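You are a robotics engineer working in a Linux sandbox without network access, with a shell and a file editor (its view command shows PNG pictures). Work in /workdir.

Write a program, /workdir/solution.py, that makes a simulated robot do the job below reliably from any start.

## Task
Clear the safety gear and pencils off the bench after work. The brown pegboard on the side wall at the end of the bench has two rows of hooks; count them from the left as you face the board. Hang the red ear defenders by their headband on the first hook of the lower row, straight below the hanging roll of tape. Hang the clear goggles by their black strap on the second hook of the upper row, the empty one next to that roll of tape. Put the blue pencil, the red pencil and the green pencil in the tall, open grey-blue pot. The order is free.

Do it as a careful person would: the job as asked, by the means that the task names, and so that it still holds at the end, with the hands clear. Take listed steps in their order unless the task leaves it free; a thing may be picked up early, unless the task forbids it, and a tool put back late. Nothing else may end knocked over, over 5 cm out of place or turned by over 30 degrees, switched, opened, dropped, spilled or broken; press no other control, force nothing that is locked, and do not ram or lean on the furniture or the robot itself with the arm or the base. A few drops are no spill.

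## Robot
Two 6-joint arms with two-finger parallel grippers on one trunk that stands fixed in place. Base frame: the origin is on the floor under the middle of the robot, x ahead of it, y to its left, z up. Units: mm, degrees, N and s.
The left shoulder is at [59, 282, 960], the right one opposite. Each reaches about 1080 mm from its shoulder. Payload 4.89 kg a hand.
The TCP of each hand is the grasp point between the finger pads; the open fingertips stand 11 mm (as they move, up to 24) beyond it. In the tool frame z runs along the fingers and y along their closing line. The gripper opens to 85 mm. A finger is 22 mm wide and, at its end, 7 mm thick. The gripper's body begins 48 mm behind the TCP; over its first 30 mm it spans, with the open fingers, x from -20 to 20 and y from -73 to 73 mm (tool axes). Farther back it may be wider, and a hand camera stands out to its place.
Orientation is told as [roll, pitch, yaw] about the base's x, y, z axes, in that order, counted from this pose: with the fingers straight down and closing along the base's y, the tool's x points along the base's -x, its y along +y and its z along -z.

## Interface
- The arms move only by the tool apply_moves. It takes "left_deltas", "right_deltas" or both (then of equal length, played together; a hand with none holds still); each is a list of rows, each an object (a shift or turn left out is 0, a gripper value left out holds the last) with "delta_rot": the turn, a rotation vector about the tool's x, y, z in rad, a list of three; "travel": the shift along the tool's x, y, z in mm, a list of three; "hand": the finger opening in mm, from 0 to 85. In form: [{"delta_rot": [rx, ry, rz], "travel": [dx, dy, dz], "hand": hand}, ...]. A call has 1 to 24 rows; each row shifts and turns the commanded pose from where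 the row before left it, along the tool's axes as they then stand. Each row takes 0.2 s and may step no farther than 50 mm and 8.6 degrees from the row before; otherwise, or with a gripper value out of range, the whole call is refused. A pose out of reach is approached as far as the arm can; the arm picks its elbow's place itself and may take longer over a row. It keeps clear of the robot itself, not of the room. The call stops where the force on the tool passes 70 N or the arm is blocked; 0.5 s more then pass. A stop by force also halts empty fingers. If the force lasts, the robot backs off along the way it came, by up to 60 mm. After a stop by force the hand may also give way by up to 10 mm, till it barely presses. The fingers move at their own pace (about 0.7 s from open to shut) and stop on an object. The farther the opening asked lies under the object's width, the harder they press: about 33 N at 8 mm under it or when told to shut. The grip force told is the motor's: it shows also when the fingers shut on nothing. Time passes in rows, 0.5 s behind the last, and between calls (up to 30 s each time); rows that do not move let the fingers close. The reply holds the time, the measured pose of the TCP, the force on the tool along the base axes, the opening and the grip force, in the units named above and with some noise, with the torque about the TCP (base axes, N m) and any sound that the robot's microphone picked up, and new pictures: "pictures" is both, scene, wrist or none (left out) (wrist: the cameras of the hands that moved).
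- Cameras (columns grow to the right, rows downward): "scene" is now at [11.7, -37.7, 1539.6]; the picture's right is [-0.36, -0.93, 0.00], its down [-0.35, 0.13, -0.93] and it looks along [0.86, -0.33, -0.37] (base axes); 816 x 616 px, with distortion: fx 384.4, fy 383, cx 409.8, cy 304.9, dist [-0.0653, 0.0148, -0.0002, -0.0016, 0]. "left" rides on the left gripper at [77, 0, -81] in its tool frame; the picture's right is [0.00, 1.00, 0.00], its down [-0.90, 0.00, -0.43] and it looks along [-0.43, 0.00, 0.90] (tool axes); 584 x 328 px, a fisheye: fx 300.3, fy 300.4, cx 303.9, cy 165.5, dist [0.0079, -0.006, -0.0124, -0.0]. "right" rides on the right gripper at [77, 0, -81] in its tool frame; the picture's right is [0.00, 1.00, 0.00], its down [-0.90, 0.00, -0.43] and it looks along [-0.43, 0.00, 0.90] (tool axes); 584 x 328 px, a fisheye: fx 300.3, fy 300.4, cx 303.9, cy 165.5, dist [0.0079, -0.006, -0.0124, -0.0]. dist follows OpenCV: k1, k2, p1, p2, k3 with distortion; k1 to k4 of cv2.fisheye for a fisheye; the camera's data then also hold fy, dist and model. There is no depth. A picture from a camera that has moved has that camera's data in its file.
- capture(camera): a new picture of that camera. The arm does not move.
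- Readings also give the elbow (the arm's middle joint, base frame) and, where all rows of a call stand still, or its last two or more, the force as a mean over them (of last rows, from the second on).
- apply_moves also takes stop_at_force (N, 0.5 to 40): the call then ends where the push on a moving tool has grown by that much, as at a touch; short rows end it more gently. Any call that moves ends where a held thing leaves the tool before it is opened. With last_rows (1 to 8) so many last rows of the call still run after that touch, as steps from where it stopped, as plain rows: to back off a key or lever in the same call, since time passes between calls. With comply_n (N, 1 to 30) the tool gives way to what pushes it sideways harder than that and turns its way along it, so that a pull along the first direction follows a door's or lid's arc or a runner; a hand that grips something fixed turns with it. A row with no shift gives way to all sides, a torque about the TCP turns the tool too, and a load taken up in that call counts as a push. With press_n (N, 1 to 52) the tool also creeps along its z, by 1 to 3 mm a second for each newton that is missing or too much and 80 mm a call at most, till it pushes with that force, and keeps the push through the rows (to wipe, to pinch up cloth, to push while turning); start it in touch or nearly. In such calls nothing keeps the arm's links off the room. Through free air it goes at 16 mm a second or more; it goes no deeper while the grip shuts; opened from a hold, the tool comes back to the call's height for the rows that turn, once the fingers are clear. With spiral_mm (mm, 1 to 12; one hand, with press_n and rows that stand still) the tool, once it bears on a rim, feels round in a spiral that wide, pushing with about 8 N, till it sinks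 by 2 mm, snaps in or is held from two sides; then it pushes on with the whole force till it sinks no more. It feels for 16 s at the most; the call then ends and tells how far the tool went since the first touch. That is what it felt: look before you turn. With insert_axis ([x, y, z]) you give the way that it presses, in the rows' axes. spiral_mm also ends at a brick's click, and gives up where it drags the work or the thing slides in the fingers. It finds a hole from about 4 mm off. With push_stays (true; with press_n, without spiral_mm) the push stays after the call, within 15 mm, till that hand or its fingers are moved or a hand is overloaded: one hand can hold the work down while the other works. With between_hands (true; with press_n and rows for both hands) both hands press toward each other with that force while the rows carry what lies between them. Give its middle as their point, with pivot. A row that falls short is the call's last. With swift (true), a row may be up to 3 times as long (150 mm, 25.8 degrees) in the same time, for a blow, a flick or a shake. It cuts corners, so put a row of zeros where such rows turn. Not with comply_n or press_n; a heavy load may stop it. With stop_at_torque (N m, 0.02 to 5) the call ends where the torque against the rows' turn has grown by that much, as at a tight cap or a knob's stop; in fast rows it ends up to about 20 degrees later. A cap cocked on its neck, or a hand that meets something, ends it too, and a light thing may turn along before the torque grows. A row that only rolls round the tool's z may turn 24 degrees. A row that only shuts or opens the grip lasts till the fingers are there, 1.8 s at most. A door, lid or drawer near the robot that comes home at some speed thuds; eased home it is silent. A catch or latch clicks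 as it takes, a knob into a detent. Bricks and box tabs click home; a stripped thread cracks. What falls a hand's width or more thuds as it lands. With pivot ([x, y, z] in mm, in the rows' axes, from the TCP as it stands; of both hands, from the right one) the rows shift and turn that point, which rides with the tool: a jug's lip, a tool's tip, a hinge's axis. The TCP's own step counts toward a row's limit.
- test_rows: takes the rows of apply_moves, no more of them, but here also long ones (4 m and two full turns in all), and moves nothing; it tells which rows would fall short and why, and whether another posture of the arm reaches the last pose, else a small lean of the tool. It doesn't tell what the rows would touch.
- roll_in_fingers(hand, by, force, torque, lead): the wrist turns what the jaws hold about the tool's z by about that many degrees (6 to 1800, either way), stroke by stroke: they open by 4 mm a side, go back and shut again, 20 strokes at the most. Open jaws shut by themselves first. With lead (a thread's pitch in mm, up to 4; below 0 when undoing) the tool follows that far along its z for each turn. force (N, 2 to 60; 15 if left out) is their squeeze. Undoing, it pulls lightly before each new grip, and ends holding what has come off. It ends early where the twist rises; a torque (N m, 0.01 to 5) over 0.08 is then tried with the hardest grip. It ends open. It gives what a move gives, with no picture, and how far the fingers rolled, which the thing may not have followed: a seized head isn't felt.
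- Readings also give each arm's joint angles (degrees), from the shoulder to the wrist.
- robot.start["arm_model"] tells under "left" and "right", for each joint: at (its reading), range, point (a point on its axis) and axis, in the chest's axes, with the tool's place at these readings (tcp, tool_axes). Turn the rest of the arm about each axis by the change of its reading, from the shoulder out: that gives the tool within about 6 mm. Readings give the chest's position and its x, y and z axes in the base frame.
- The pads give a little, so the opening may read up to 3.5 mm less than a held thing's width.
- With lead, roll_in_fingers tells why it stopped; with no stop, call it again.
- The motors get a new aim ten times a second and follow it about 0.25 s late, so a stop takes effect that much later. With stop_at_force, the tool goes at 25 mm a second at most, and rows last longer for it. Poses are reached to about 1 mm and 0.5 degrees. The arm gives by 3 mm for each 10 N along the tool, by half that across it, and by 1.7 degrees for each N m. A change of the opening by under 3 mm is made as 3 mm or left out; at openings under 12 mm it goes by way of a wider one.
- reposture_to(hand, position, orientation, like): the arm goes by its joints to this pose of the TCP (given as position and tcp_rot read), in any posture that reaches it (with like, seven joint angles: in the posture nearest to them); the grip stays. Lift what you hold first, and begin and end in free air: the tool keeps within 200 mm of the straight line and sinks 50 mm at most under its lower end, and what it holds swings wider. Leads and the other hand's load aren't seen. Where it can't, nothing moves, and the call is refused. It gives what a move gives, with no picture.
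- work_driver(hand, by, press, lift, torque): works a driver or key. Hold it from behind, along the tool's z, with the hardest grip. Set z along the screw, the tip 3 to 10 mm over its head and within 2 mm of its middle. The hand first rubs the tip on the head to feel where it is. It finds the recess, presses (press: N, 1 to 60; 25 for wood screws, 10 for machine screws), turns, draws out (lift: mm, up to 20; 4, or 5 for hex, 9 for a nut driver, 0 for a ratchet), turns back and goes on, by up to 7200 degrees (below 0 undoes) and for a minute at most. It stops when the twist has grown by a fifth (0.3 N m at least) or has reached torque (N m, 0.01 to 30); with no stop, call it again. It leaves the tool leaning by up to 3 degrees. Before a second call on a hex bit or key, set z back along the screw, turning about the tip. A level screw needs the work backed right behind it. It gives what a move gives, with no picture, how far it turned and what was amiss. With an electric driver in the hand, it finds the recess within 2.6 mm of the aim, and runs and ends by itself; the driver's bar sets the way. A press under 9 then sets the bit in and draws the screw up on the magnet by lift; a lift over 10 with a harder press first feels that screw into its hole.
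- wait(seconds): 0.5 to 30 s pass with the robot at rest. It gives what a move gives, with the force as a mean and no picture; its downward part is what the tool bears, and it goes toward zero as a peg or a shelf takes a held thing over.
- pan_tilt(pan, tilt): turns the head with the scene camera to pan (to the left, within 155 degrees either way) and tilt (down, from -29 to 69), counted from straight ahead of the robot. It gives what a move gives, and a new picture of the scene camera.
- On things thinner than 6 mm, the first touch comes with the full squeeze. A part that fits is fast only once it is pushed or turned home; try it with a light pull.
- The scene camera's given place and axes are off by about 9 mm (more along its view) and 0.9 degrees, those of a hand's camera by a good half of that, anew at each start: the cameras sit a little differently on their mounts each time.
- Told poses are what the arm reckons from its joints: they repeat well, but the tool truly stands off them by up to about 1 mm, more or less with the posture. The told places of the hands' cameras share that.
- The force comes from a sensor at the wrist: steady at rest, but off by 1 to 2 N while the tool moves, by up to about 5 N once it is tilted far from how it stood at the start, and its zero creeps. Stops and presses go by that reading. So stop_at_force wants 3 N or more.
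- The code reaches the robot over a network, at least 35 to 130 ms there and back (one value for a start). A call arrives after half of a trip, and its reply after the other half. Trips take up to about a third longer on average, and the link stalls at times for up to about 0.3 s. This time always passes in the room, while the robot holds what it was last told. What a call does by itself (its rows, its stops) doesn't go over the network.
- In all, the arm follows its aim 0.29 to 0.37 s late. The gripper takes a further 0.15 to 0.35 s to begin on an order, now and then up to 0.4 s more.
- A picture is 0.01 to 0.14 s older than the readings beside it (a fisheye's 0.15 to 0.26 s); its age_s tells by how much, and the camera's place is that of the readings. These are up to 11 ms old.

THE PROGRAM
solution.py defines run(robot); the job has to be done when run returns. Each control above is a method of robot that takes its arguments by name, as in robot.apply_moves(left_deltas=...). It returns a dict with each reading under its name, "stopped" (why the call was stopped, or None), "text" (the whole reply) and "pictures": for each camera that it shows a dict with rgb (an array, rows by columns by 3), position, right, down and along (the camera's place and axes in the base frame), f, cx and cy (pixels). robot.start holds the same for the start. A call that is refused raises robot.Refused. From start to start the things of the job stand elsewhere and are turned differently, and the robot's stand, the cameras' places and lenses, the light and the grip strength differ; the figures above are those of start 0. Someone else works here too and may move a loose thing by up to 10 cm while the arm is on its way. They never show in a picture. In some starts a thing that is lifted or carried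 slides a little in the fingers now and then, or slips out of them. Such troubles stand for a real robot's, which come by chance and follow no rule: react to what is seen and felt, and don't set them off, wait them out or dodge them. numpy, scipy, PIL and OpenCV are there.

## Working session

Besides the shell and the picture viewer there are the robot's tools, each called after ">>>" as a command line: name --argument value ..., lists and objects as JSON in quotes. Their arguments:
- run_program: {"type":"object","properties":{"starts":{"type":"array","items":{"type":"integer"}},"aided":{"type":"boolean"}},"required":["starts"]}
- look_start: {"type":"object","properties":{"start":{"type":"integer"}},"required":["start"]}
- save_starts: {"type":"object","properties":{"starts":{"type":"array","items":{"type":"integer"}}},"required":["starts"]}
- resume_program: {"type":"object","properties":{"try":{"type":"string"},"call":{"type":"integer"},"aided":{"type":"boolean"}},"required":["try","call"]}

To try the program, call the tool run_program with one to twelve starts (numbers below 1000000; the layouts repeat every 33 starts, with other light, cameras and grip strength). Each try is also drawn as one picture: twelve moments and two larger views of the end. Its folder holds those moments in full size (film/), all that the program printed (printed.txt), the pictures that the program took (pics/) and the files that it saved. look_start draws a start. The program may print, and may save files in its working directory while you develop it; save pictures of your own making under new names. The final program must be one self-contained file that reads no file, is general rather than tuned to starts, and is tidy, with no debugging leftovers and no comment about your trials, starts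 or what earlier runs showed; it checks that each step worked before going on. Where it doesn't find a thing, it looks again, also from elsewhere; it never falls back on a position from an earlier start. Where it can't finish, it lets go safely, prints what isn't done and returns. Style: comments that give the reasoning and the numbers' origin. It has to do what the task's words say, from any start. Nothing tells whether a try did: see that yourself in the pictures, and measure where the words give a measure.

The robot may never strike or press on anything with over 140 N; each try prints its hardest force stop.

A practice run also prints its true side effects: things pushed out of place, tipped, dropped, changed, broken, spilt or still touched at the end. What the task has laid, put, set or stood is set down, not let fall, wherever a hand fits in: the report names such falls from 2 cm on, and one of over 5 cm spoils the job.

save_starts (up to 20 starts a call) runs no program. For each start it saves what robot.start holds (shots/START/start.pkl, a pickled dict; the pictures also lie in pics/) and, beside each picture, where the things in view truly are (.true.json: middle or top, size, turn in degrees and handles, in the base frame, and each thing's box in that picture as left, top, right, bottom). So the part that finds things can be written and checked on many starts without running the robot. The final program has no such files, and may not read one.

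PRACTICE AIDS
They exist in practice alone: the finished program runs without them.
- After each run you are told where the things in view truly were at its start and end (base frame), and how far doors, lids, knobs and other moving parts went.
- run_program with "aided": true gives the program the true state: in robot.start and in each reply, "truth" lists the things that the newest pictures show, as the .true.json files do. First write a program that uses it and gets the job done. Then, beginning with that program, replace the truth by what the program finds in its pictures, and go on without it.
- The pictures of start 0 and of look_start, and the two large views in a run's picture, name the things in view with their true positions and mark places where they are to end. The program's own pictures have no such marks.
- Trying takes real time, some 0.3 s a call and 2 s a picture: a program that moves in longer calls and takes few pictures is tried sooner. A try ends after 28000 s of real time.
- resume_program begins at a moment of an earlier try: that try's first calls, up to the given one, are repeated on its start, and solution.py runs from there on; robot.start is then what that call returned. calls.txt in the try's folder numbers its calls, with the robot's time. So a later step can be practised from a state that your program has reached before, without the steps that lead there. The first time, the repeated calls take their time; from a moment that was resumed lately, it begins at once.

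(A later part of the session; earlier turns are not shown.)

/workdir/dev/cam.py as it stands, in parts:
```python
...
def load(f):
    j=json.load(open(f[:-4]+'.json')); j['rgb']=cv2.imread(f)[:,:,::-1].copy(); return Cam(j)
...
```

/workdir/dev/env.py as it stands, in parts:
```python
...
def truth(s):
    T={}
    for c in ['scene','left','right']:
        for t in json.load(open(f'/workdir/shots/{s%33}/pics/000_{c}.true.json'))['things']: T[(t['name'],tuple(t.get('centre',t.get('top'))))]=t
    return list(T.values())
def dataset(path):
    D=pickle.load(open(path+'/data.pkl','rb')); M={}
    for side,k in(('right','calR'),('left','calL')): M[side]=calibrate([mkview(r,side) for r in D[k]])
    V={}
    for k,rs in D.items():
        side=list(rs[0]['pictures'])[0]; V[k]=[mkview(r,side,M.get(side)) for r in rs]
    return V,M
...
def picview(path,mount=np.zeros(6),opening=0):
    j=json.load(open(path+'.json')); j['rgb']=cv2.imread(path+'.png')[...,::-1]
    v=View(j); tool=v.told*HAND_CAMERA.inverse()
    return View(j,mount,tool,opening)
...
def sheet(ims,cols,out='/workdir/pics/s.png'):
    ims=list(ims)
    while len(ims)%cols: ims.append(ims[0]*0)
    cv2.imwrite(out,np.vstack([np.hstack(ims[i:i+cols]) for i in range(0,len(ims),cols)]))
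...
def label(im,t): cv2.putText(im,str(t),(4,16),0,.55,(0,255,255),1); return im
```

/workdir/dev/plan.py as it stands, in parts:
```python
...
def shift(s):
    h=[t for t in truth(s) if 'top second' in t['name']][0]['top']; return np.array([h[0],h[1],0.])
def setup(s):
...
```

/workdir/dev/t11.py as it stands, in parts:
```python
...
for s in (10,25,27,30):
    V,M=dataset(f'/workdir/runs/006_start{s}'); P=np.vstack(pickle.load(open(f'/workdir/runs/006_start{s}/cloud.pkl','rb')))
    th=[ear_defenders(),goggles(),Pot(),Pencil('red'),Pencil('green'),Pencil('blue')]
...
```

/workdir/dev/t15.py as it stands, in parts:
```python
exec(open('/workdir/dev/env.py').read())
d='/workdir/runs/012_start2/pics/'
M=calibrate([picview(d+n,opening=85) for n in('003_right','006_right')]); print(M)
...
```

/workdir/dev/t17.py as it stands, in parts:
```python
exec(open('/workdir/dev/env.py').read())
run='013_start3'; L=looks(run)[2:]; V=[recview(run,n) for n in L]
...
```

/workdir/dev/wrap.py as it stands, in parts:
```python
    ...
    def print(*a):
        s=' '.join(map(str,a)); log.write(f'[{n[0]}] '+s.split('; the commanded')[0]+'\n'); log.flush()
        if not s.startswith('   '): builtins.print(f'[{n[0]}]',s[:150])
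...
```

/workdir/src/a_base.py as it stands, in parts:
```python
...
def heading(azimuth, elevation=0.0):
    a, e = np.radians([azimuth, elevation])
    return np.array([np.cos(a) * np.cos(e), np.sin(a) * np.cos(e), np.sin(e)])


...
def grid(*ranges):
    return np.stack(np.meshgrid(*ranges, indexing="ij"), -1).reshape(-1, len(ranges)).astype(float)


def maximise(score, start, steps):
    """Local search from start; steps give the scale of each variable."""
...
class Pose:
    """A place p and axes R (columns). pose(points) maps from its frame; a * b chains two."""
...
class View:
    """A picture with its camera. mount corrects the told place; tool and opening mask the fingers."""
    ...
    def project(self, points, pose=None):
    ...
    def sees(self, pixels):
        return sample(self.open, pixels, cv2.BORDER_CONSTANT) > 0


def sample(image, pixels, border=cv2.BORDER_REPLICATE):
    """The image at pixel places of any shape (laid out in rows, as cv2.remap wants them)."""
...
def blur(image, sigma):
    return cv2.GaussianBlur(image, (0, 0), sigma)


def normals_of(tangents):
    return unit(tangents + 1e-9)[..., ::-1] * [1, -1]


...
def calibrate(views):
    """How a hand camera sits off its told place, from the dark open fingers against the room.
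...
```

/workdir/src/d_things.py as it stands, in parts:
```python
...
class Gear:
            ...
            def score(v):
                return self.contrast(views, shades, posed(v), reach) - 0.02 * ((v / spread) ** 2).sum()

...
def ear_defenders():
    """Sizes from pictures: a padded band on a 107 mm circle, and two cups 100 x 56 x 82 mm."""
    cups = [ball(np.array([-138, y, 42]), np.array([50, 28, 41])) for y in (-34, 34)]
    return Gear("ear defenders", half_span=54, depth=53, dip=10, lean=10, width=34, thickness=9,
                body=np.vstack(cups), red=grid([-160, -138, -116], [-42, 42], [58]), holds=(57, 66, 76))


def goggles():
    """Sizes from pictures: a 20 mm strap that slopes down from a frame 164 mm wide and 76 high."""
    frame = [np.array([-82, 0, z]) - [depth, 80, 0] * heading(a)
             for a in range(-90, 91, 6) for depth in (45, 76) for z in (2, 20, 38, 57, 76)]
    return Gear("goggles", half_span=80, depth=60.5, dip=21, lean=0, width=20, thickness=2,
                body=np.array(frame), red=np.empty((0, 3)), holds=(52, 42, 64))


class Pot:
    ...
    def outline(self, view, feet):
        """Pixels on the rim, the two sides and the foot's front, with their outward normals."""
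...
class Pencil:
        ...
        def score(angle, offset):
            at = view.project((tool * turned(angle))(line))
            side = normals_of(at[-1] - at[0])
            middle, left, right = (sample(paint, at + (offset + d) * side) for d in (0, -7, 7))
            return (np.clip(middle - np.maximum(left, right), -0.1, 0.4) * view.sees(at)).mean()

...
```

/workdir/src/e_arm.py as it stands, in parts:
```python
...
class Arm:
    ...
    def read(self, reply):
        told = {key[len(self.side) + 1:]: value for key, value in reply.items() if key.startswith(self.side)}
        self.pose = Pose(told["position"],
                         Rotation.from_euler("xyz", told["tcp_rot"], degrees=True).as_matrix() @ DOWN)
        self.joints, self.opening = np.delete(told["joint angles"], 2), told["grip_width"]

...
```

View /workdir/pics/s.png

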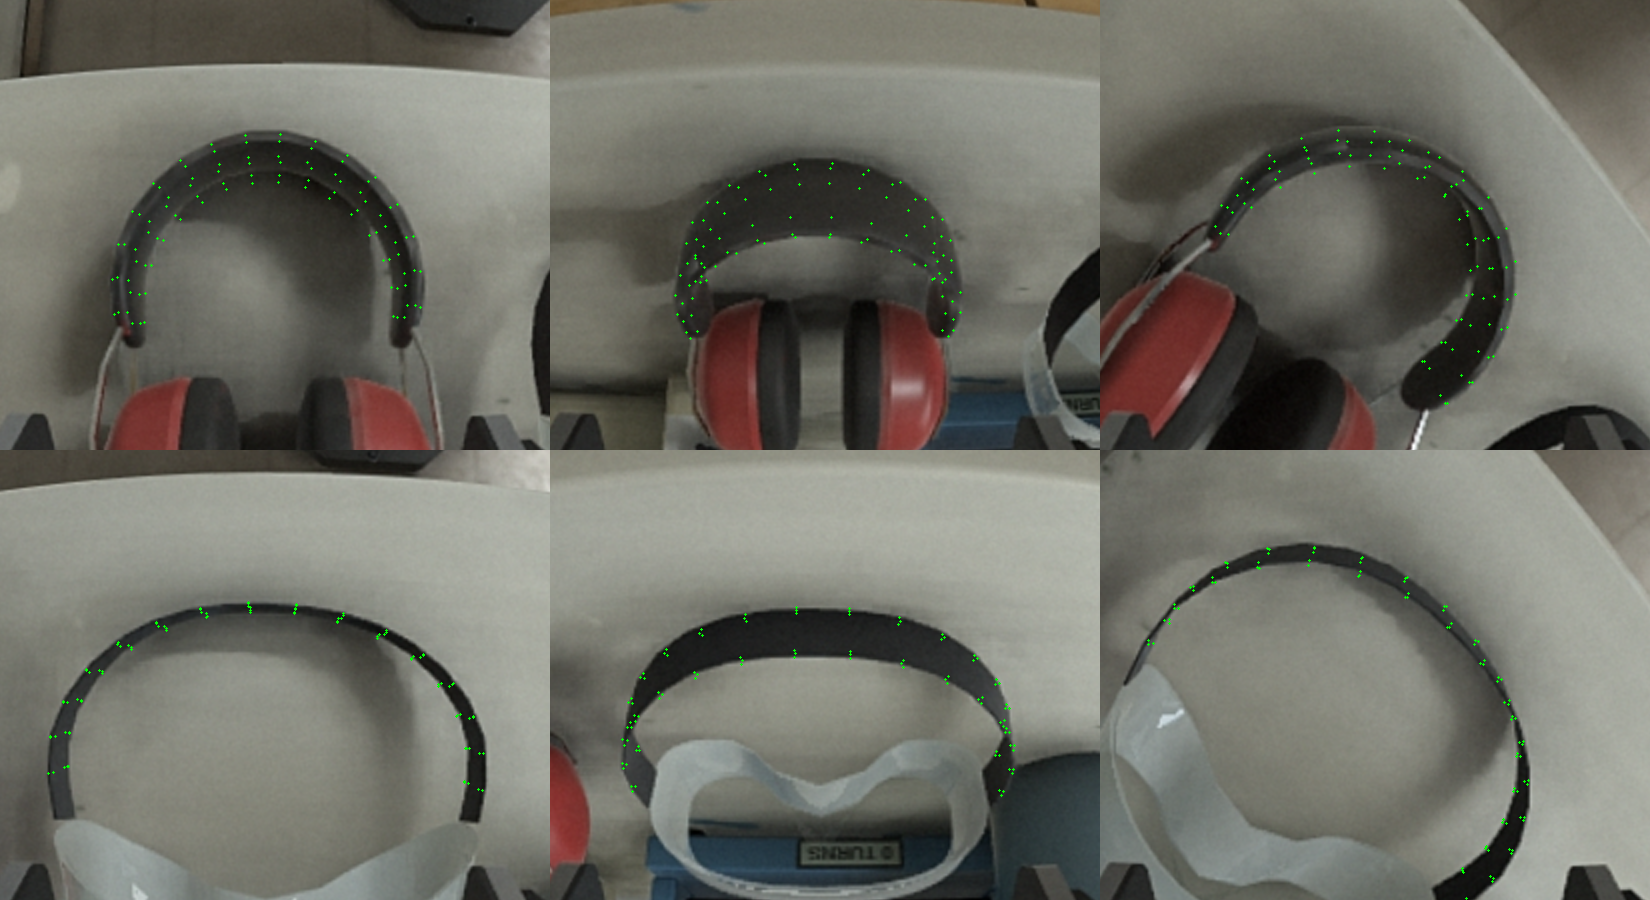

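```bash
cd /workdir && python - <<'EOF'
p='src/d_things.py'; s=open(p).read()
s=s.replace("half_span=54, depth=53, dip=10, lean=10, width=34","half_span=53.5, depth=54, dip=12, lean=13, width=34")
s=s.replace("half_span=80, depth=60.5, dip=21, lean=0, width=20","half_span=80.5, depth=60.5, dip=20, lean=0, width=21")
open(p,'w').write(s)
EOF
cat > dev/t18.py <<'EOF'
exec(open('/workdir/dev/env.py').read())
def col(v,pts):
    at=v.project(pts); ok=v.sees(at); c=np.log(sample(blur(v.rgb,1),at)+10)[ok]
    return np.median(c,0) if ok.sum()>3 else np.full(3,np.nan)
core=np.array([r*heading(a)+z*Z for r,a in((0,0),(32,0),(32,90),(32,180),(32,270)) for z in(20,55,90,125)])
def rep(tag,v,pot,mach):
    w=np.median(np.log(v.rgb+10)[v.open>0],0); p=col(v,pot+core); m=col(v,mach+core); f=lambda c:np.round([c[2]-c[0],c[2]-c[1],c[1]-w[1]],2)
    print(tag,'white',f(w),'pot',f(p),'mach',f(m))
for s in(10,25,27,30):
    V,M=dataset(f'/workdir/runs/006_start{s}'); pot=np.array([t for t in truth(s) if 'pot' in t['name']][0]['centre'])*[1,1,0]+850*Z
    h=np.array([t for t in truth(s) if 'top second' in t['name']][0]['top'])*[1,1,0]; mach=np.array([957,-2,850])+h-[501,-778,0]
    rep(s,V['left'][4],pot,mach); rep(s,V['right'][5],pot,mach)
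ims=[]
for r,pot in(('012_start1',[777,17,850]),('012_start2',[803,22,850])):
    for f in sorted(glob.glob(f'/workdir/runs/{r}/pics/*t.png'))[1:]:
        v=picview(f[:-4]); at=v.project(np.array(pot)+70*Z)
        if v.sees(at[None])[0] and np.linalg.norm(at-[304,165])<110 and int(f.split('/')[-1][:3])>150:
            if len(ims)%2==0: rep(f[-20:],v,np.array(pot),np.array([957,-2,850]))
            x,y=at.astype(int); ims.append(label(cv2.copyMakeBorder(v.rgb[...,::-1].astype(np.uint8),130,130,130,130,0)[y:y+260,x:x+260].copy(),f[-13:-4]))
sheet(ims[::2][:18],6)
EOF
python dev/t18.py
```

```text
10 white [-0.17 -0.12  0.  ] pot [ 0.12  0.02 -0.5 ] mach [ 0.38  0.05 -0.25]
10 white [-0.19 -0.13  0.  ] pot [ 0.15  0.02 -0.5 ] mach [nan nan nan]
25 white [-0.15 -0.12  0.  ] pot [ 0.14  0.01 -0.49] mach [ 0.46  0.14 -0.43]
25 white [-0.17 -0.13  0.  ] pot [ 0.19  0.01 -0.49] mach [nan nan nan]
27 white [-0.15 -0.09  0.  ] pot [ 0.26  0.05 -0.46] mach [ 0.47  0.16 -0.22]
27 white [-0.19 -0.13  0.  ] pot [ 0.24  0.08 -0.59] mach [nan nan nan]
30 white [-0.1  -0.07  0.  ] pot [ 0.25  0.05 -0.35] mach [ 0.57  0.2  -0.28]
30 white [-0.15 -0.11  0.  ] pot [ 0.25  0.04 -0.41] mach [nan nan nan]
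1/pics/175_right.png white [-0.07 -0.09  0.  ] pot [ 0.11 -0.   -0.91] mach [ 0.34  0.07 -0.45]
t1/pics/191_left.png white [-0.16 -0.11  0.  ] pot [ 0.04 -0.01 -0.5 ] mach [nan nan nan]
t1/pics/213_left.png white [-0.08 -0.07  0.  ] pot [ 0.16 -0.   -0.41] mach [ 0.38  0.1  -0.21]
1/pics/229_right.png white [-0.17 -0.12  0.  ] pot [ 0.52  0.23 -1.63] mach [nan nan nan]
t1/pics/251_left.png white [-0.07 -0.08  0.  ] pot [ 0.15  0.   -0.46] mach [ 0.38  0.09 -0.27]
1/pics/266_right.png white [-0.17 -0.12  0.  ] pot [ 0.75  0.36 -1.38] mach [nan nan nan]
2/pics/237_right.png white [ 0.02 -0.04  0.  ] pot [ 0.23  0.06 -0.9 ] mach [ 0.33  0.07 -0.59]
t2/pics/253_left.png white [-0.15 -0.09  0.  ] pot [ 0.25  0.08 -0.79] mach [nan nan nan]
2/pics/274_right.png white [ 0.05 -0.02  0.  ] pot [ 0.2   0.03 -0.89] mach [ 0.33  0.06 -0.64]
t2/pics/290_left.png white [-0.14 -0.1   0.  ] pot [ 0.16  0.06 -0.92] mach [nan nan nan]
t2/pics/312_left.png white [-0.14 -0.09  0.  ] pot [ 0.07  0.04 -0.46] mach [ 0.4   0.15 -0.51]
t2/pics/323_left.png white [-0.15 -0.09  0.  ] pot [ 0.07  0.   -0.57] mach [ 0.49  0.2  -0.2 ]
t2/pics/327_left.png white [-0.13 -0.08  0.  ] pot [ 0.1   0.03 -0.46] mach [ 0.38  0.13 -0.71]
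t2/pics/352_left.png white [-0.14 -0.08  0.  ] pot [ 0.11  0.05 -0.47] mach [ 0.45  0.19 -0.48]
t2/pics/363_left.png white [-0.14 -0.09  0.  ] pot [ 0.07 -0.   -0.59] mach [ 0.48  0.2  -0.2 ]
t2/pics/367_left.png white [-0.14 -0.09  0.  ] pot [ 0.08  0.03 -0.49] mach [ 0.34  0.1  -0.66]
t2/pics/392_left.png white [-0.14 -0.09  0.  ] pot [ 0.12  0.05 -0.45] mach [ 0.47  0.19 -0.48]
t2/pics/402_left.png white [-0.16 -0.1   0.  ] pot [ 0.23  0.06 -0.37] mach [nan nan nan]
t2/pics/406_left.png white [-0.17 -0.1   0.  ] pot [ 0.2   0.05 -0.38] mach [ 0.26  0.09 -1.01]
t2/pics/426_left.png white [-0.18 -0.11  0.  ] pot [ 0.2   0.05 -0.4 ] mach [ 0.36  0.11 -0.79]
t2/pics/436_left.png white [-0.14 -0.08  0.  ] pot [ 0.07  0.04 -0.51] mach [nan nan nan]
```

View /workdir/pics/s.png

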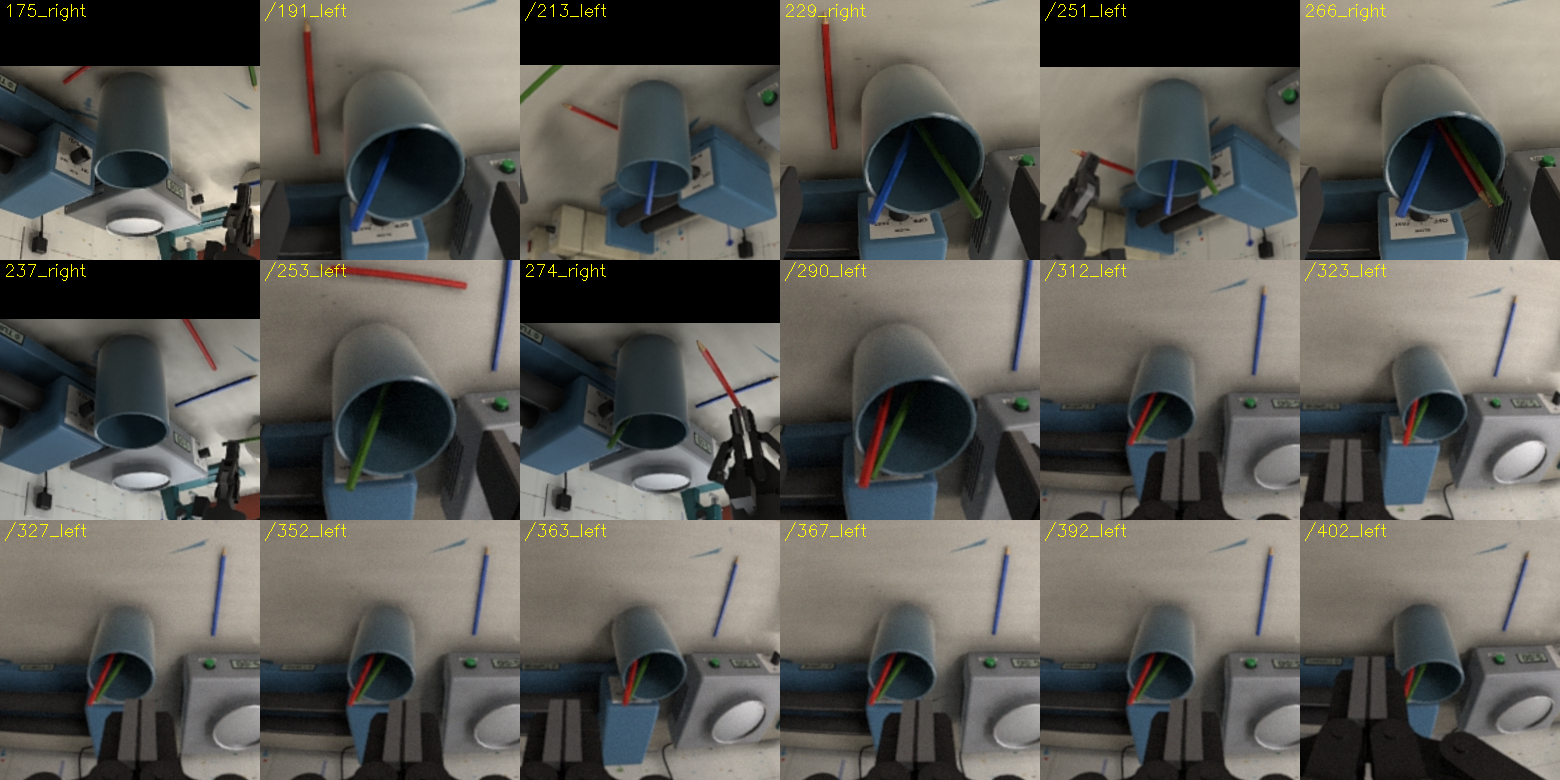

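```bash
cd /workdir && cat > dev/t19.py <<'EOF'
exec(open('/workdir/dev/env.py').read())
S=[]
for s in(10,25,27,30):
    V,M=dataset(f'/workdir/runs/006_start{s}'); pot=np.array([t for t in truth(s) if 'pot' in t['name']][0]['centre'][:2])
    S+=[(f'{s} left',V['left'],pot),(f'{s} left4',V['left'][3:],pot),(f'{s} right',V['right'],pot)]
for r,pot,groups in(('012_start1',[777,17],None),('012_start2',[803,22],None)):
    d=f'/workdir/runs/{r}/pics/'; F=sorted(f[:-4] for f in glob.glob(d+'*t.png'))[2:]
    M={'right':calibrate([picview(f,opening=85) for f in F[:2]]),'left':calibrate([picview(f,opening=85) for f in F[2:4]])}
    pv=lambda f,o:picview(f,M[f.split('_')[-1]],o)
    S.append((r+' left',[pv(f,0) for f in F[4:11]],np.array(pot)))
    for f in F[17:]:
        v=pv(f,85); e=v.told.p-[*pot,850]
        if abs(e[2]-330)<6 and np.hypot(*e[:2])<420: S.append((r[-1]+f[-10:]+(' top' if np.hypot(*e[:2])<200 else ' watch'),[v],np.array(pot)))
    if r[-1]=='2':
        for ns in((323,325,327,329),(363,365,367,369),(402,404,406,410)): S.append((f'2 local{ns[0]}',[pv(d+f'{n}_left',0) for n in ns],np.array(pot)))
pickle.dump([(a,[v.__dict__|{'pose':(v.pose.p,v.pose.R),'told':None,'tool':None} for v in b],c) for a,b,c in S],open('/workdir/dev/potset.pkl','wb'))
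EOF
python dev/t19.py
cat > dev/t20.py <<'EOF'
exec(open('/workdir/dev/env.py').read())
def mk(d):
    v=View.__new__(View); v.__dict__=d; v.pose=Pose(*d['pose']); return v
S=[(a,[mk(d) for d in b],c) for a,b,c in pickle.load(open('/workdir/dev/potset.pkl','rb'))]
class P2(Pot):
    def scores(self,views,images,feet,reach):
        core=np.array([r*heading(a)+z*Z for r,a in((0,0),(32,0),(32,90),(32,180),(32,270)) for z in(20,55,90,125)])
        ring=np.array([heading(a) for a in range(0,360,10)])
        T=np.zeros((5,len(feet))); rimT=0;rimW=0
        for view,(colour,match) in zip(views,images):
            at,out=self.outline(view,feet); seen=view.sees(at)
            step=np.linalg.norm(sample(colour,at+reach*out)-sample(colour,at-reach*out),axis=-1)
            inside=view.project(feet[:,None]+core); shown=view.sees(inside)
            T[:4]+=[(np.tanh(2*step)*seen).sum(1),seen.sum(1),(sample(match,inside)*shown).sum(1),shown.sum(1)]
            top=feet[:,None]+self.HEIGHT*Z; at=view.project(top+(self.RADIUS-1.5)*ring); seen=view.sees(at)
            out=normals_of(np.roll(at,1,1)-np.roll(at,-1,1)); out*=np.sign(((at-view.project(top))*out).sum(-1,keepdims=True))
            g=colour[...,1]
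            rimT=rimT+np.tanh(5*(sample(g,at)-sample(g,at-1.6*reach*out)))*seen; rimW=rimW+seen
        need=max(1,len(views)/3)
        edge=T[0]/np.maximum(T[1],40*need); share=T[2]/np.maximum(T[3],1)
        arcs=rimT.reshape(len(feet),6,6).sum(2)/np.maximum(rimW.reshape(len(feet),6,6).sum(2),4*need)
        rim=np.sort(arcs,1)[:,:5].mean(1)
        self.parts=edge,share,rim
        return (edge+rim)/2*np.minimum(1,share/.6)
for name,views,pot in S:
    out=f'{name:22s}'
    for cls in(Pot,P2):
        p=cls()
        def images(sigma):
            for view in views:
                colour=blur(np.log(view.rgb+10),sigma); blue=colour[...,2]-colour[...,0]
                yield colour,(np.clip(np.minimum(blue-.02,.85-blue)/.12,0,1) if cls is Pot else np.clip((blue+.05)/.12,0,1))
        rough,sharp=list(images(1.6)),list(images(.7)); R=230 if len(views)>1 else 130
        feet=grid(np.arange(pot[0]-R,pot[0]+R,4)+2,np.arange(pot[1]-R,pot[1]+R,4)+1,[850]); patch=(feet[:,0]//80)*1000+feet[:,1]//80; score=np.empty(len(feet))
        for key in np.unique(patch): score[patch==key]=p.scores(views,rough,feet[patch==key],2.5)
        near=np.linalg.norm(feet[:,:2]-pot,axis=1)<30
        res=[]
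        for m in(near,~near):
            sc=np.where(m,score,-9); b,t=maximise(lambda v:p.scores(views,sharp,np.r_[v,850][None],1.3)[0],feet[sc.argmax(),:2],np.array([2,2]))
            res.append((sc.max(),t,b-pot)); 
            if m is near and cls is P2: parts=np.round(np.ravel(p.parts),2)
        out+=f' | true {res[0][0]:.2f} {res[0][1]:.2f} err {res[0][2][0]:5.1f} {res[0][2][1]:5.1f} false {res[1][0]:.2f} {res[1][1]:.2f}'
    print(out,parts,flush=True)
EOF
python dev/t20.py
```

```text
10 left                | true 0.63 0.59 err   4.4  -0.5 false 0.41 0.32 | true 0.61 0.60 err   0.1   2.6 false 0.44 0.29 [0.51 0.99 0.69]
10 left4               | true 0.58 0.54 err   4.5  -0.7 false 0.48 0.35 | true 0.65 0.63 err  -1.0   2.4 false 0.47 0.27 [0.48 0.98 0.78]
10 right               | true 0.61 0.57 err   3.1   3.1 false 0.46 0.57 | true 0.77 0.67 err  -4.1   3.5 false 0.52 0.37 [0.52 0.98 0.81]
25 left                | true 0.65 0.62 err   3.5  -4.3 false 0.41 0.32 | true 0.60 0.62 err  -1.0  -0.9 false 0.43 0.29 [0.5  0.99 0.74]
25 left4               | true 0.62 0.59 err   4.2  -4.0 false 0.48 0.39 | true 0.62 0.64 err  -1.4  -0.9 false 0.45 0.24 [0.5  0.98 0.78]
25 right               | true 0.66 0.57 err  -1.7  -6.9 false 0.48 0.57 | true 0.75 0.58 err  -7.5  -4.8 false 0.47 0.33 [0.49 0.99 0.68]
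27 left                | true 0.62 0.55 err   0.0  -2.2 false 0.37 0.24 | true 0.56 0.51 err  -4.5   0.3 false 0.42 0.29 [0.46 0.97 0.56]
27 left4               | true 0.54 0.47 err   0.3  -2.2 false 0.38 0.28 | true 0.55 0.49 err  -4.4   0.1 false 0.44 0.27 [0.42 0.95 0.56]
27 right               | true 0.59 0.51 err  -3.4  -3.2 false 0.45 0.32 | true 0.67 0.49 err  -8.8  -4.5 false 0.46 0.33 [0.49 0.96 0.48]
30 left                | true 0.67 0.58 err   1.9   5.1 false 0.42 0.58 | true 0.52 0.37 err  -4.1   7.3 false 0.42 0.30 [0.45 1.   0.3 ]
30 left4               | true 0.64 0.54 err  -0.1   2.7 false 0.39 0.31 | true 0.55 0.41 err  -4.4   5.3 false 0.45 0.30 [0.46 1.   0.36]
30 right               | true 0.62 0.57 err   0.6   0.8 false 0.42 0.32 | true 0.69 0.61 err  -4.5   1.4 false 0.49 0.33 [0.5  0.99 0.73]
012_start1 left        | true 0.62 0.56 err   8.7  -2.7 false 0.41 0.29 | true 0.62 0.55 err   4.3   1.5 false 0.48 0.33 [0.44 0.98 0.66]
1/175_right watch      | true 0.52 0.44 err   4.1   5.2 false 0.42 0.33 | true 0.77 0.69 err  -0.0   1.5 false 0.56 0.32 [0.5  0.93 0.88]
1/179_right watch      | true 0.51 0.45 err   4.4   3.5 false 0.43 0.34 | true 0.81 0.74 err   1.0   3.1 false 0.54 0.30 [0.56 0.92 0.92]
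1s/191_left top        | true 0.45 0.41 err   4.9   0.9 false 0.47 0.34 | true 0.54 0.62 err   1.1   1.1 false 0.35 0.21 [0.46 0.85 0.77]
1s/193_left top        | true 0.47 0.41 err   5.6  -1.1 false 0.47 0.38 | true 0.58 0.60 err   1.7   0.7 false 0.37 0.25 [0.41 0.95 0.79]
1s/213_left watch      | true 0.64 0.60 err   8.7  -7.7 false 0.41 0.31 | true 0.61 0.58 err   6.6  -5.3 false 0.47 0.39 [0.53 1.   0.63]
1s/218_left watch      | true 0.63 0.59 err   8.5  -7.3 false 0.42 0.30 | true 0.61 0.57 err   6.5  -4.9 false 0.45 0.31 [0.53 1.   0.61]
1/229_right top        | true 0.39 0.33 err  28.7  12.7 false 0.41 0.33 | true 0.56 0.46 err   0.3   0.6 false 0.33 0.24 [0.4  0.72 0.52]
1/231_right top        | true 0.40 0.30 err  31.0  -4.7 false 0.51 0.42 | true 0.51 0.54 err   1.2   0.9 false 0.39 0.33 [0.44 0.79 0.64]
1s/251_left watch      | true 0.64 0.61 err   9.2  -7.0 false 0.44 0.61 | true 0.59 0.59 err   6.1  -4.9 false 0.50 0.37 [0.55 1.   0.63]
1s/255_left watch      | true 0.63 0.60 err   9.2  -7.1 false 0.44 0.36 | true 0.63 0.58 err   6.1  -5.0 false 0.46 0.36 [0.53 1.   0.63]
1/266_right top        | true 0.32 0.28 err  11.9   4.0 false 0.43 0.34 | true 0.55 0.45 err   0.8   1.1 false 0.35 0.24 [0.37 0.68 0.52]
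1/268_right top        | true 0.39 0.30 err  29.8  -6.3 false 0.48 0.42 | true 0.51 0.51 err   0.9   0.9 false 0.39 0.29 [0.43 0.68 0.59]
012_start2 left        | true 0.62 0.55 err   2.7  -8.2 false 0.39 0.29 | true 0.59 0.51 err  -2.3  -4.4 false 0.45 0.31 [0.44 0.99 0.59]
2/237_right watch      | true 0.79 0.69 err   3.5  -2.2 false 0.51 0.38 | true 0.80 0.70 err  -1.7  -2.9 false 0.60 0.37 [0.55 1.   0.85]
2/241_right watch      | true 0.75 0.65 err   4.6  -4.8 false 0.48 0.35 | true 0.81 0.72 err  -0.9  -2.2 false 0.58 0.35 [0.52 1.   0.93]
2s/253_left top        | true 0.45 0.39 err   9.2  -3.1 false 0.46 0.35 | true 0.54 0.24 err   2.9  -2.8 false 0.40 0.33 [ 0.56  0.84 -0.09]
2s/255_left top        | true 0.44 0.39 err   3.2  -2.2 false 0.46 0.34 | true 0.59 0.43 err  -1.0  -0.9 false 0.37 0.28 [0.34 0.92 0.51]
2/274_right watch      | true 0.74 0.64 err   5.8   0.6 false 0.49 0.34 | true 0.81 0.71 err   0.3  -2.5 false 0.58 0.36 [0.53 1.   0.88]
2/278_right watch      | true 0.72 0.64 err   5.4  -4.6 false 0.48 0.35 | true 0.78 0.68 err  -0.6  -2.5 false 0.52 0.32 [0.46 1.   0.9 ]
2s/290_left top        | true 0.40 0.37 err   2.1  -3.6 false 0.44 0.37 | true 0.55 0.29 err   2.7  -2.3 false 0.38 0.32 [0.58 0.76 0.01]
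2s/292_left top        | true 0.41 0.38 err   3.4  -2.5 false 0.51 0.41 | true 0.61 0.43 err  -0.8  -0.9 false 0.39 0.35 [0.35 0.82 0.51]
2 local323             | true 0.50 0.48 err   5.4  -6.1 false 0.50 0.41 | true 0.66 0.56 err  -1.5  -4.3 false 0.50 0.34 [0.42 0.95 0.71]
2 local363             | true 0.51 0.47 err   5.2  -5.9 false 0.51 0.42 | true 0.67 0.56 err  -1.1  -4.4 false 0.49 0.35 [0.42 0.95 0.7 ]
2 local402             | true 0.50 0.46 err   4.5  -8.2 false 0.55 0.47 | true 0.61 0.51 err  -2.4  -4.2 false 0.40 0.28 [0.43 0.93 0.58]
```

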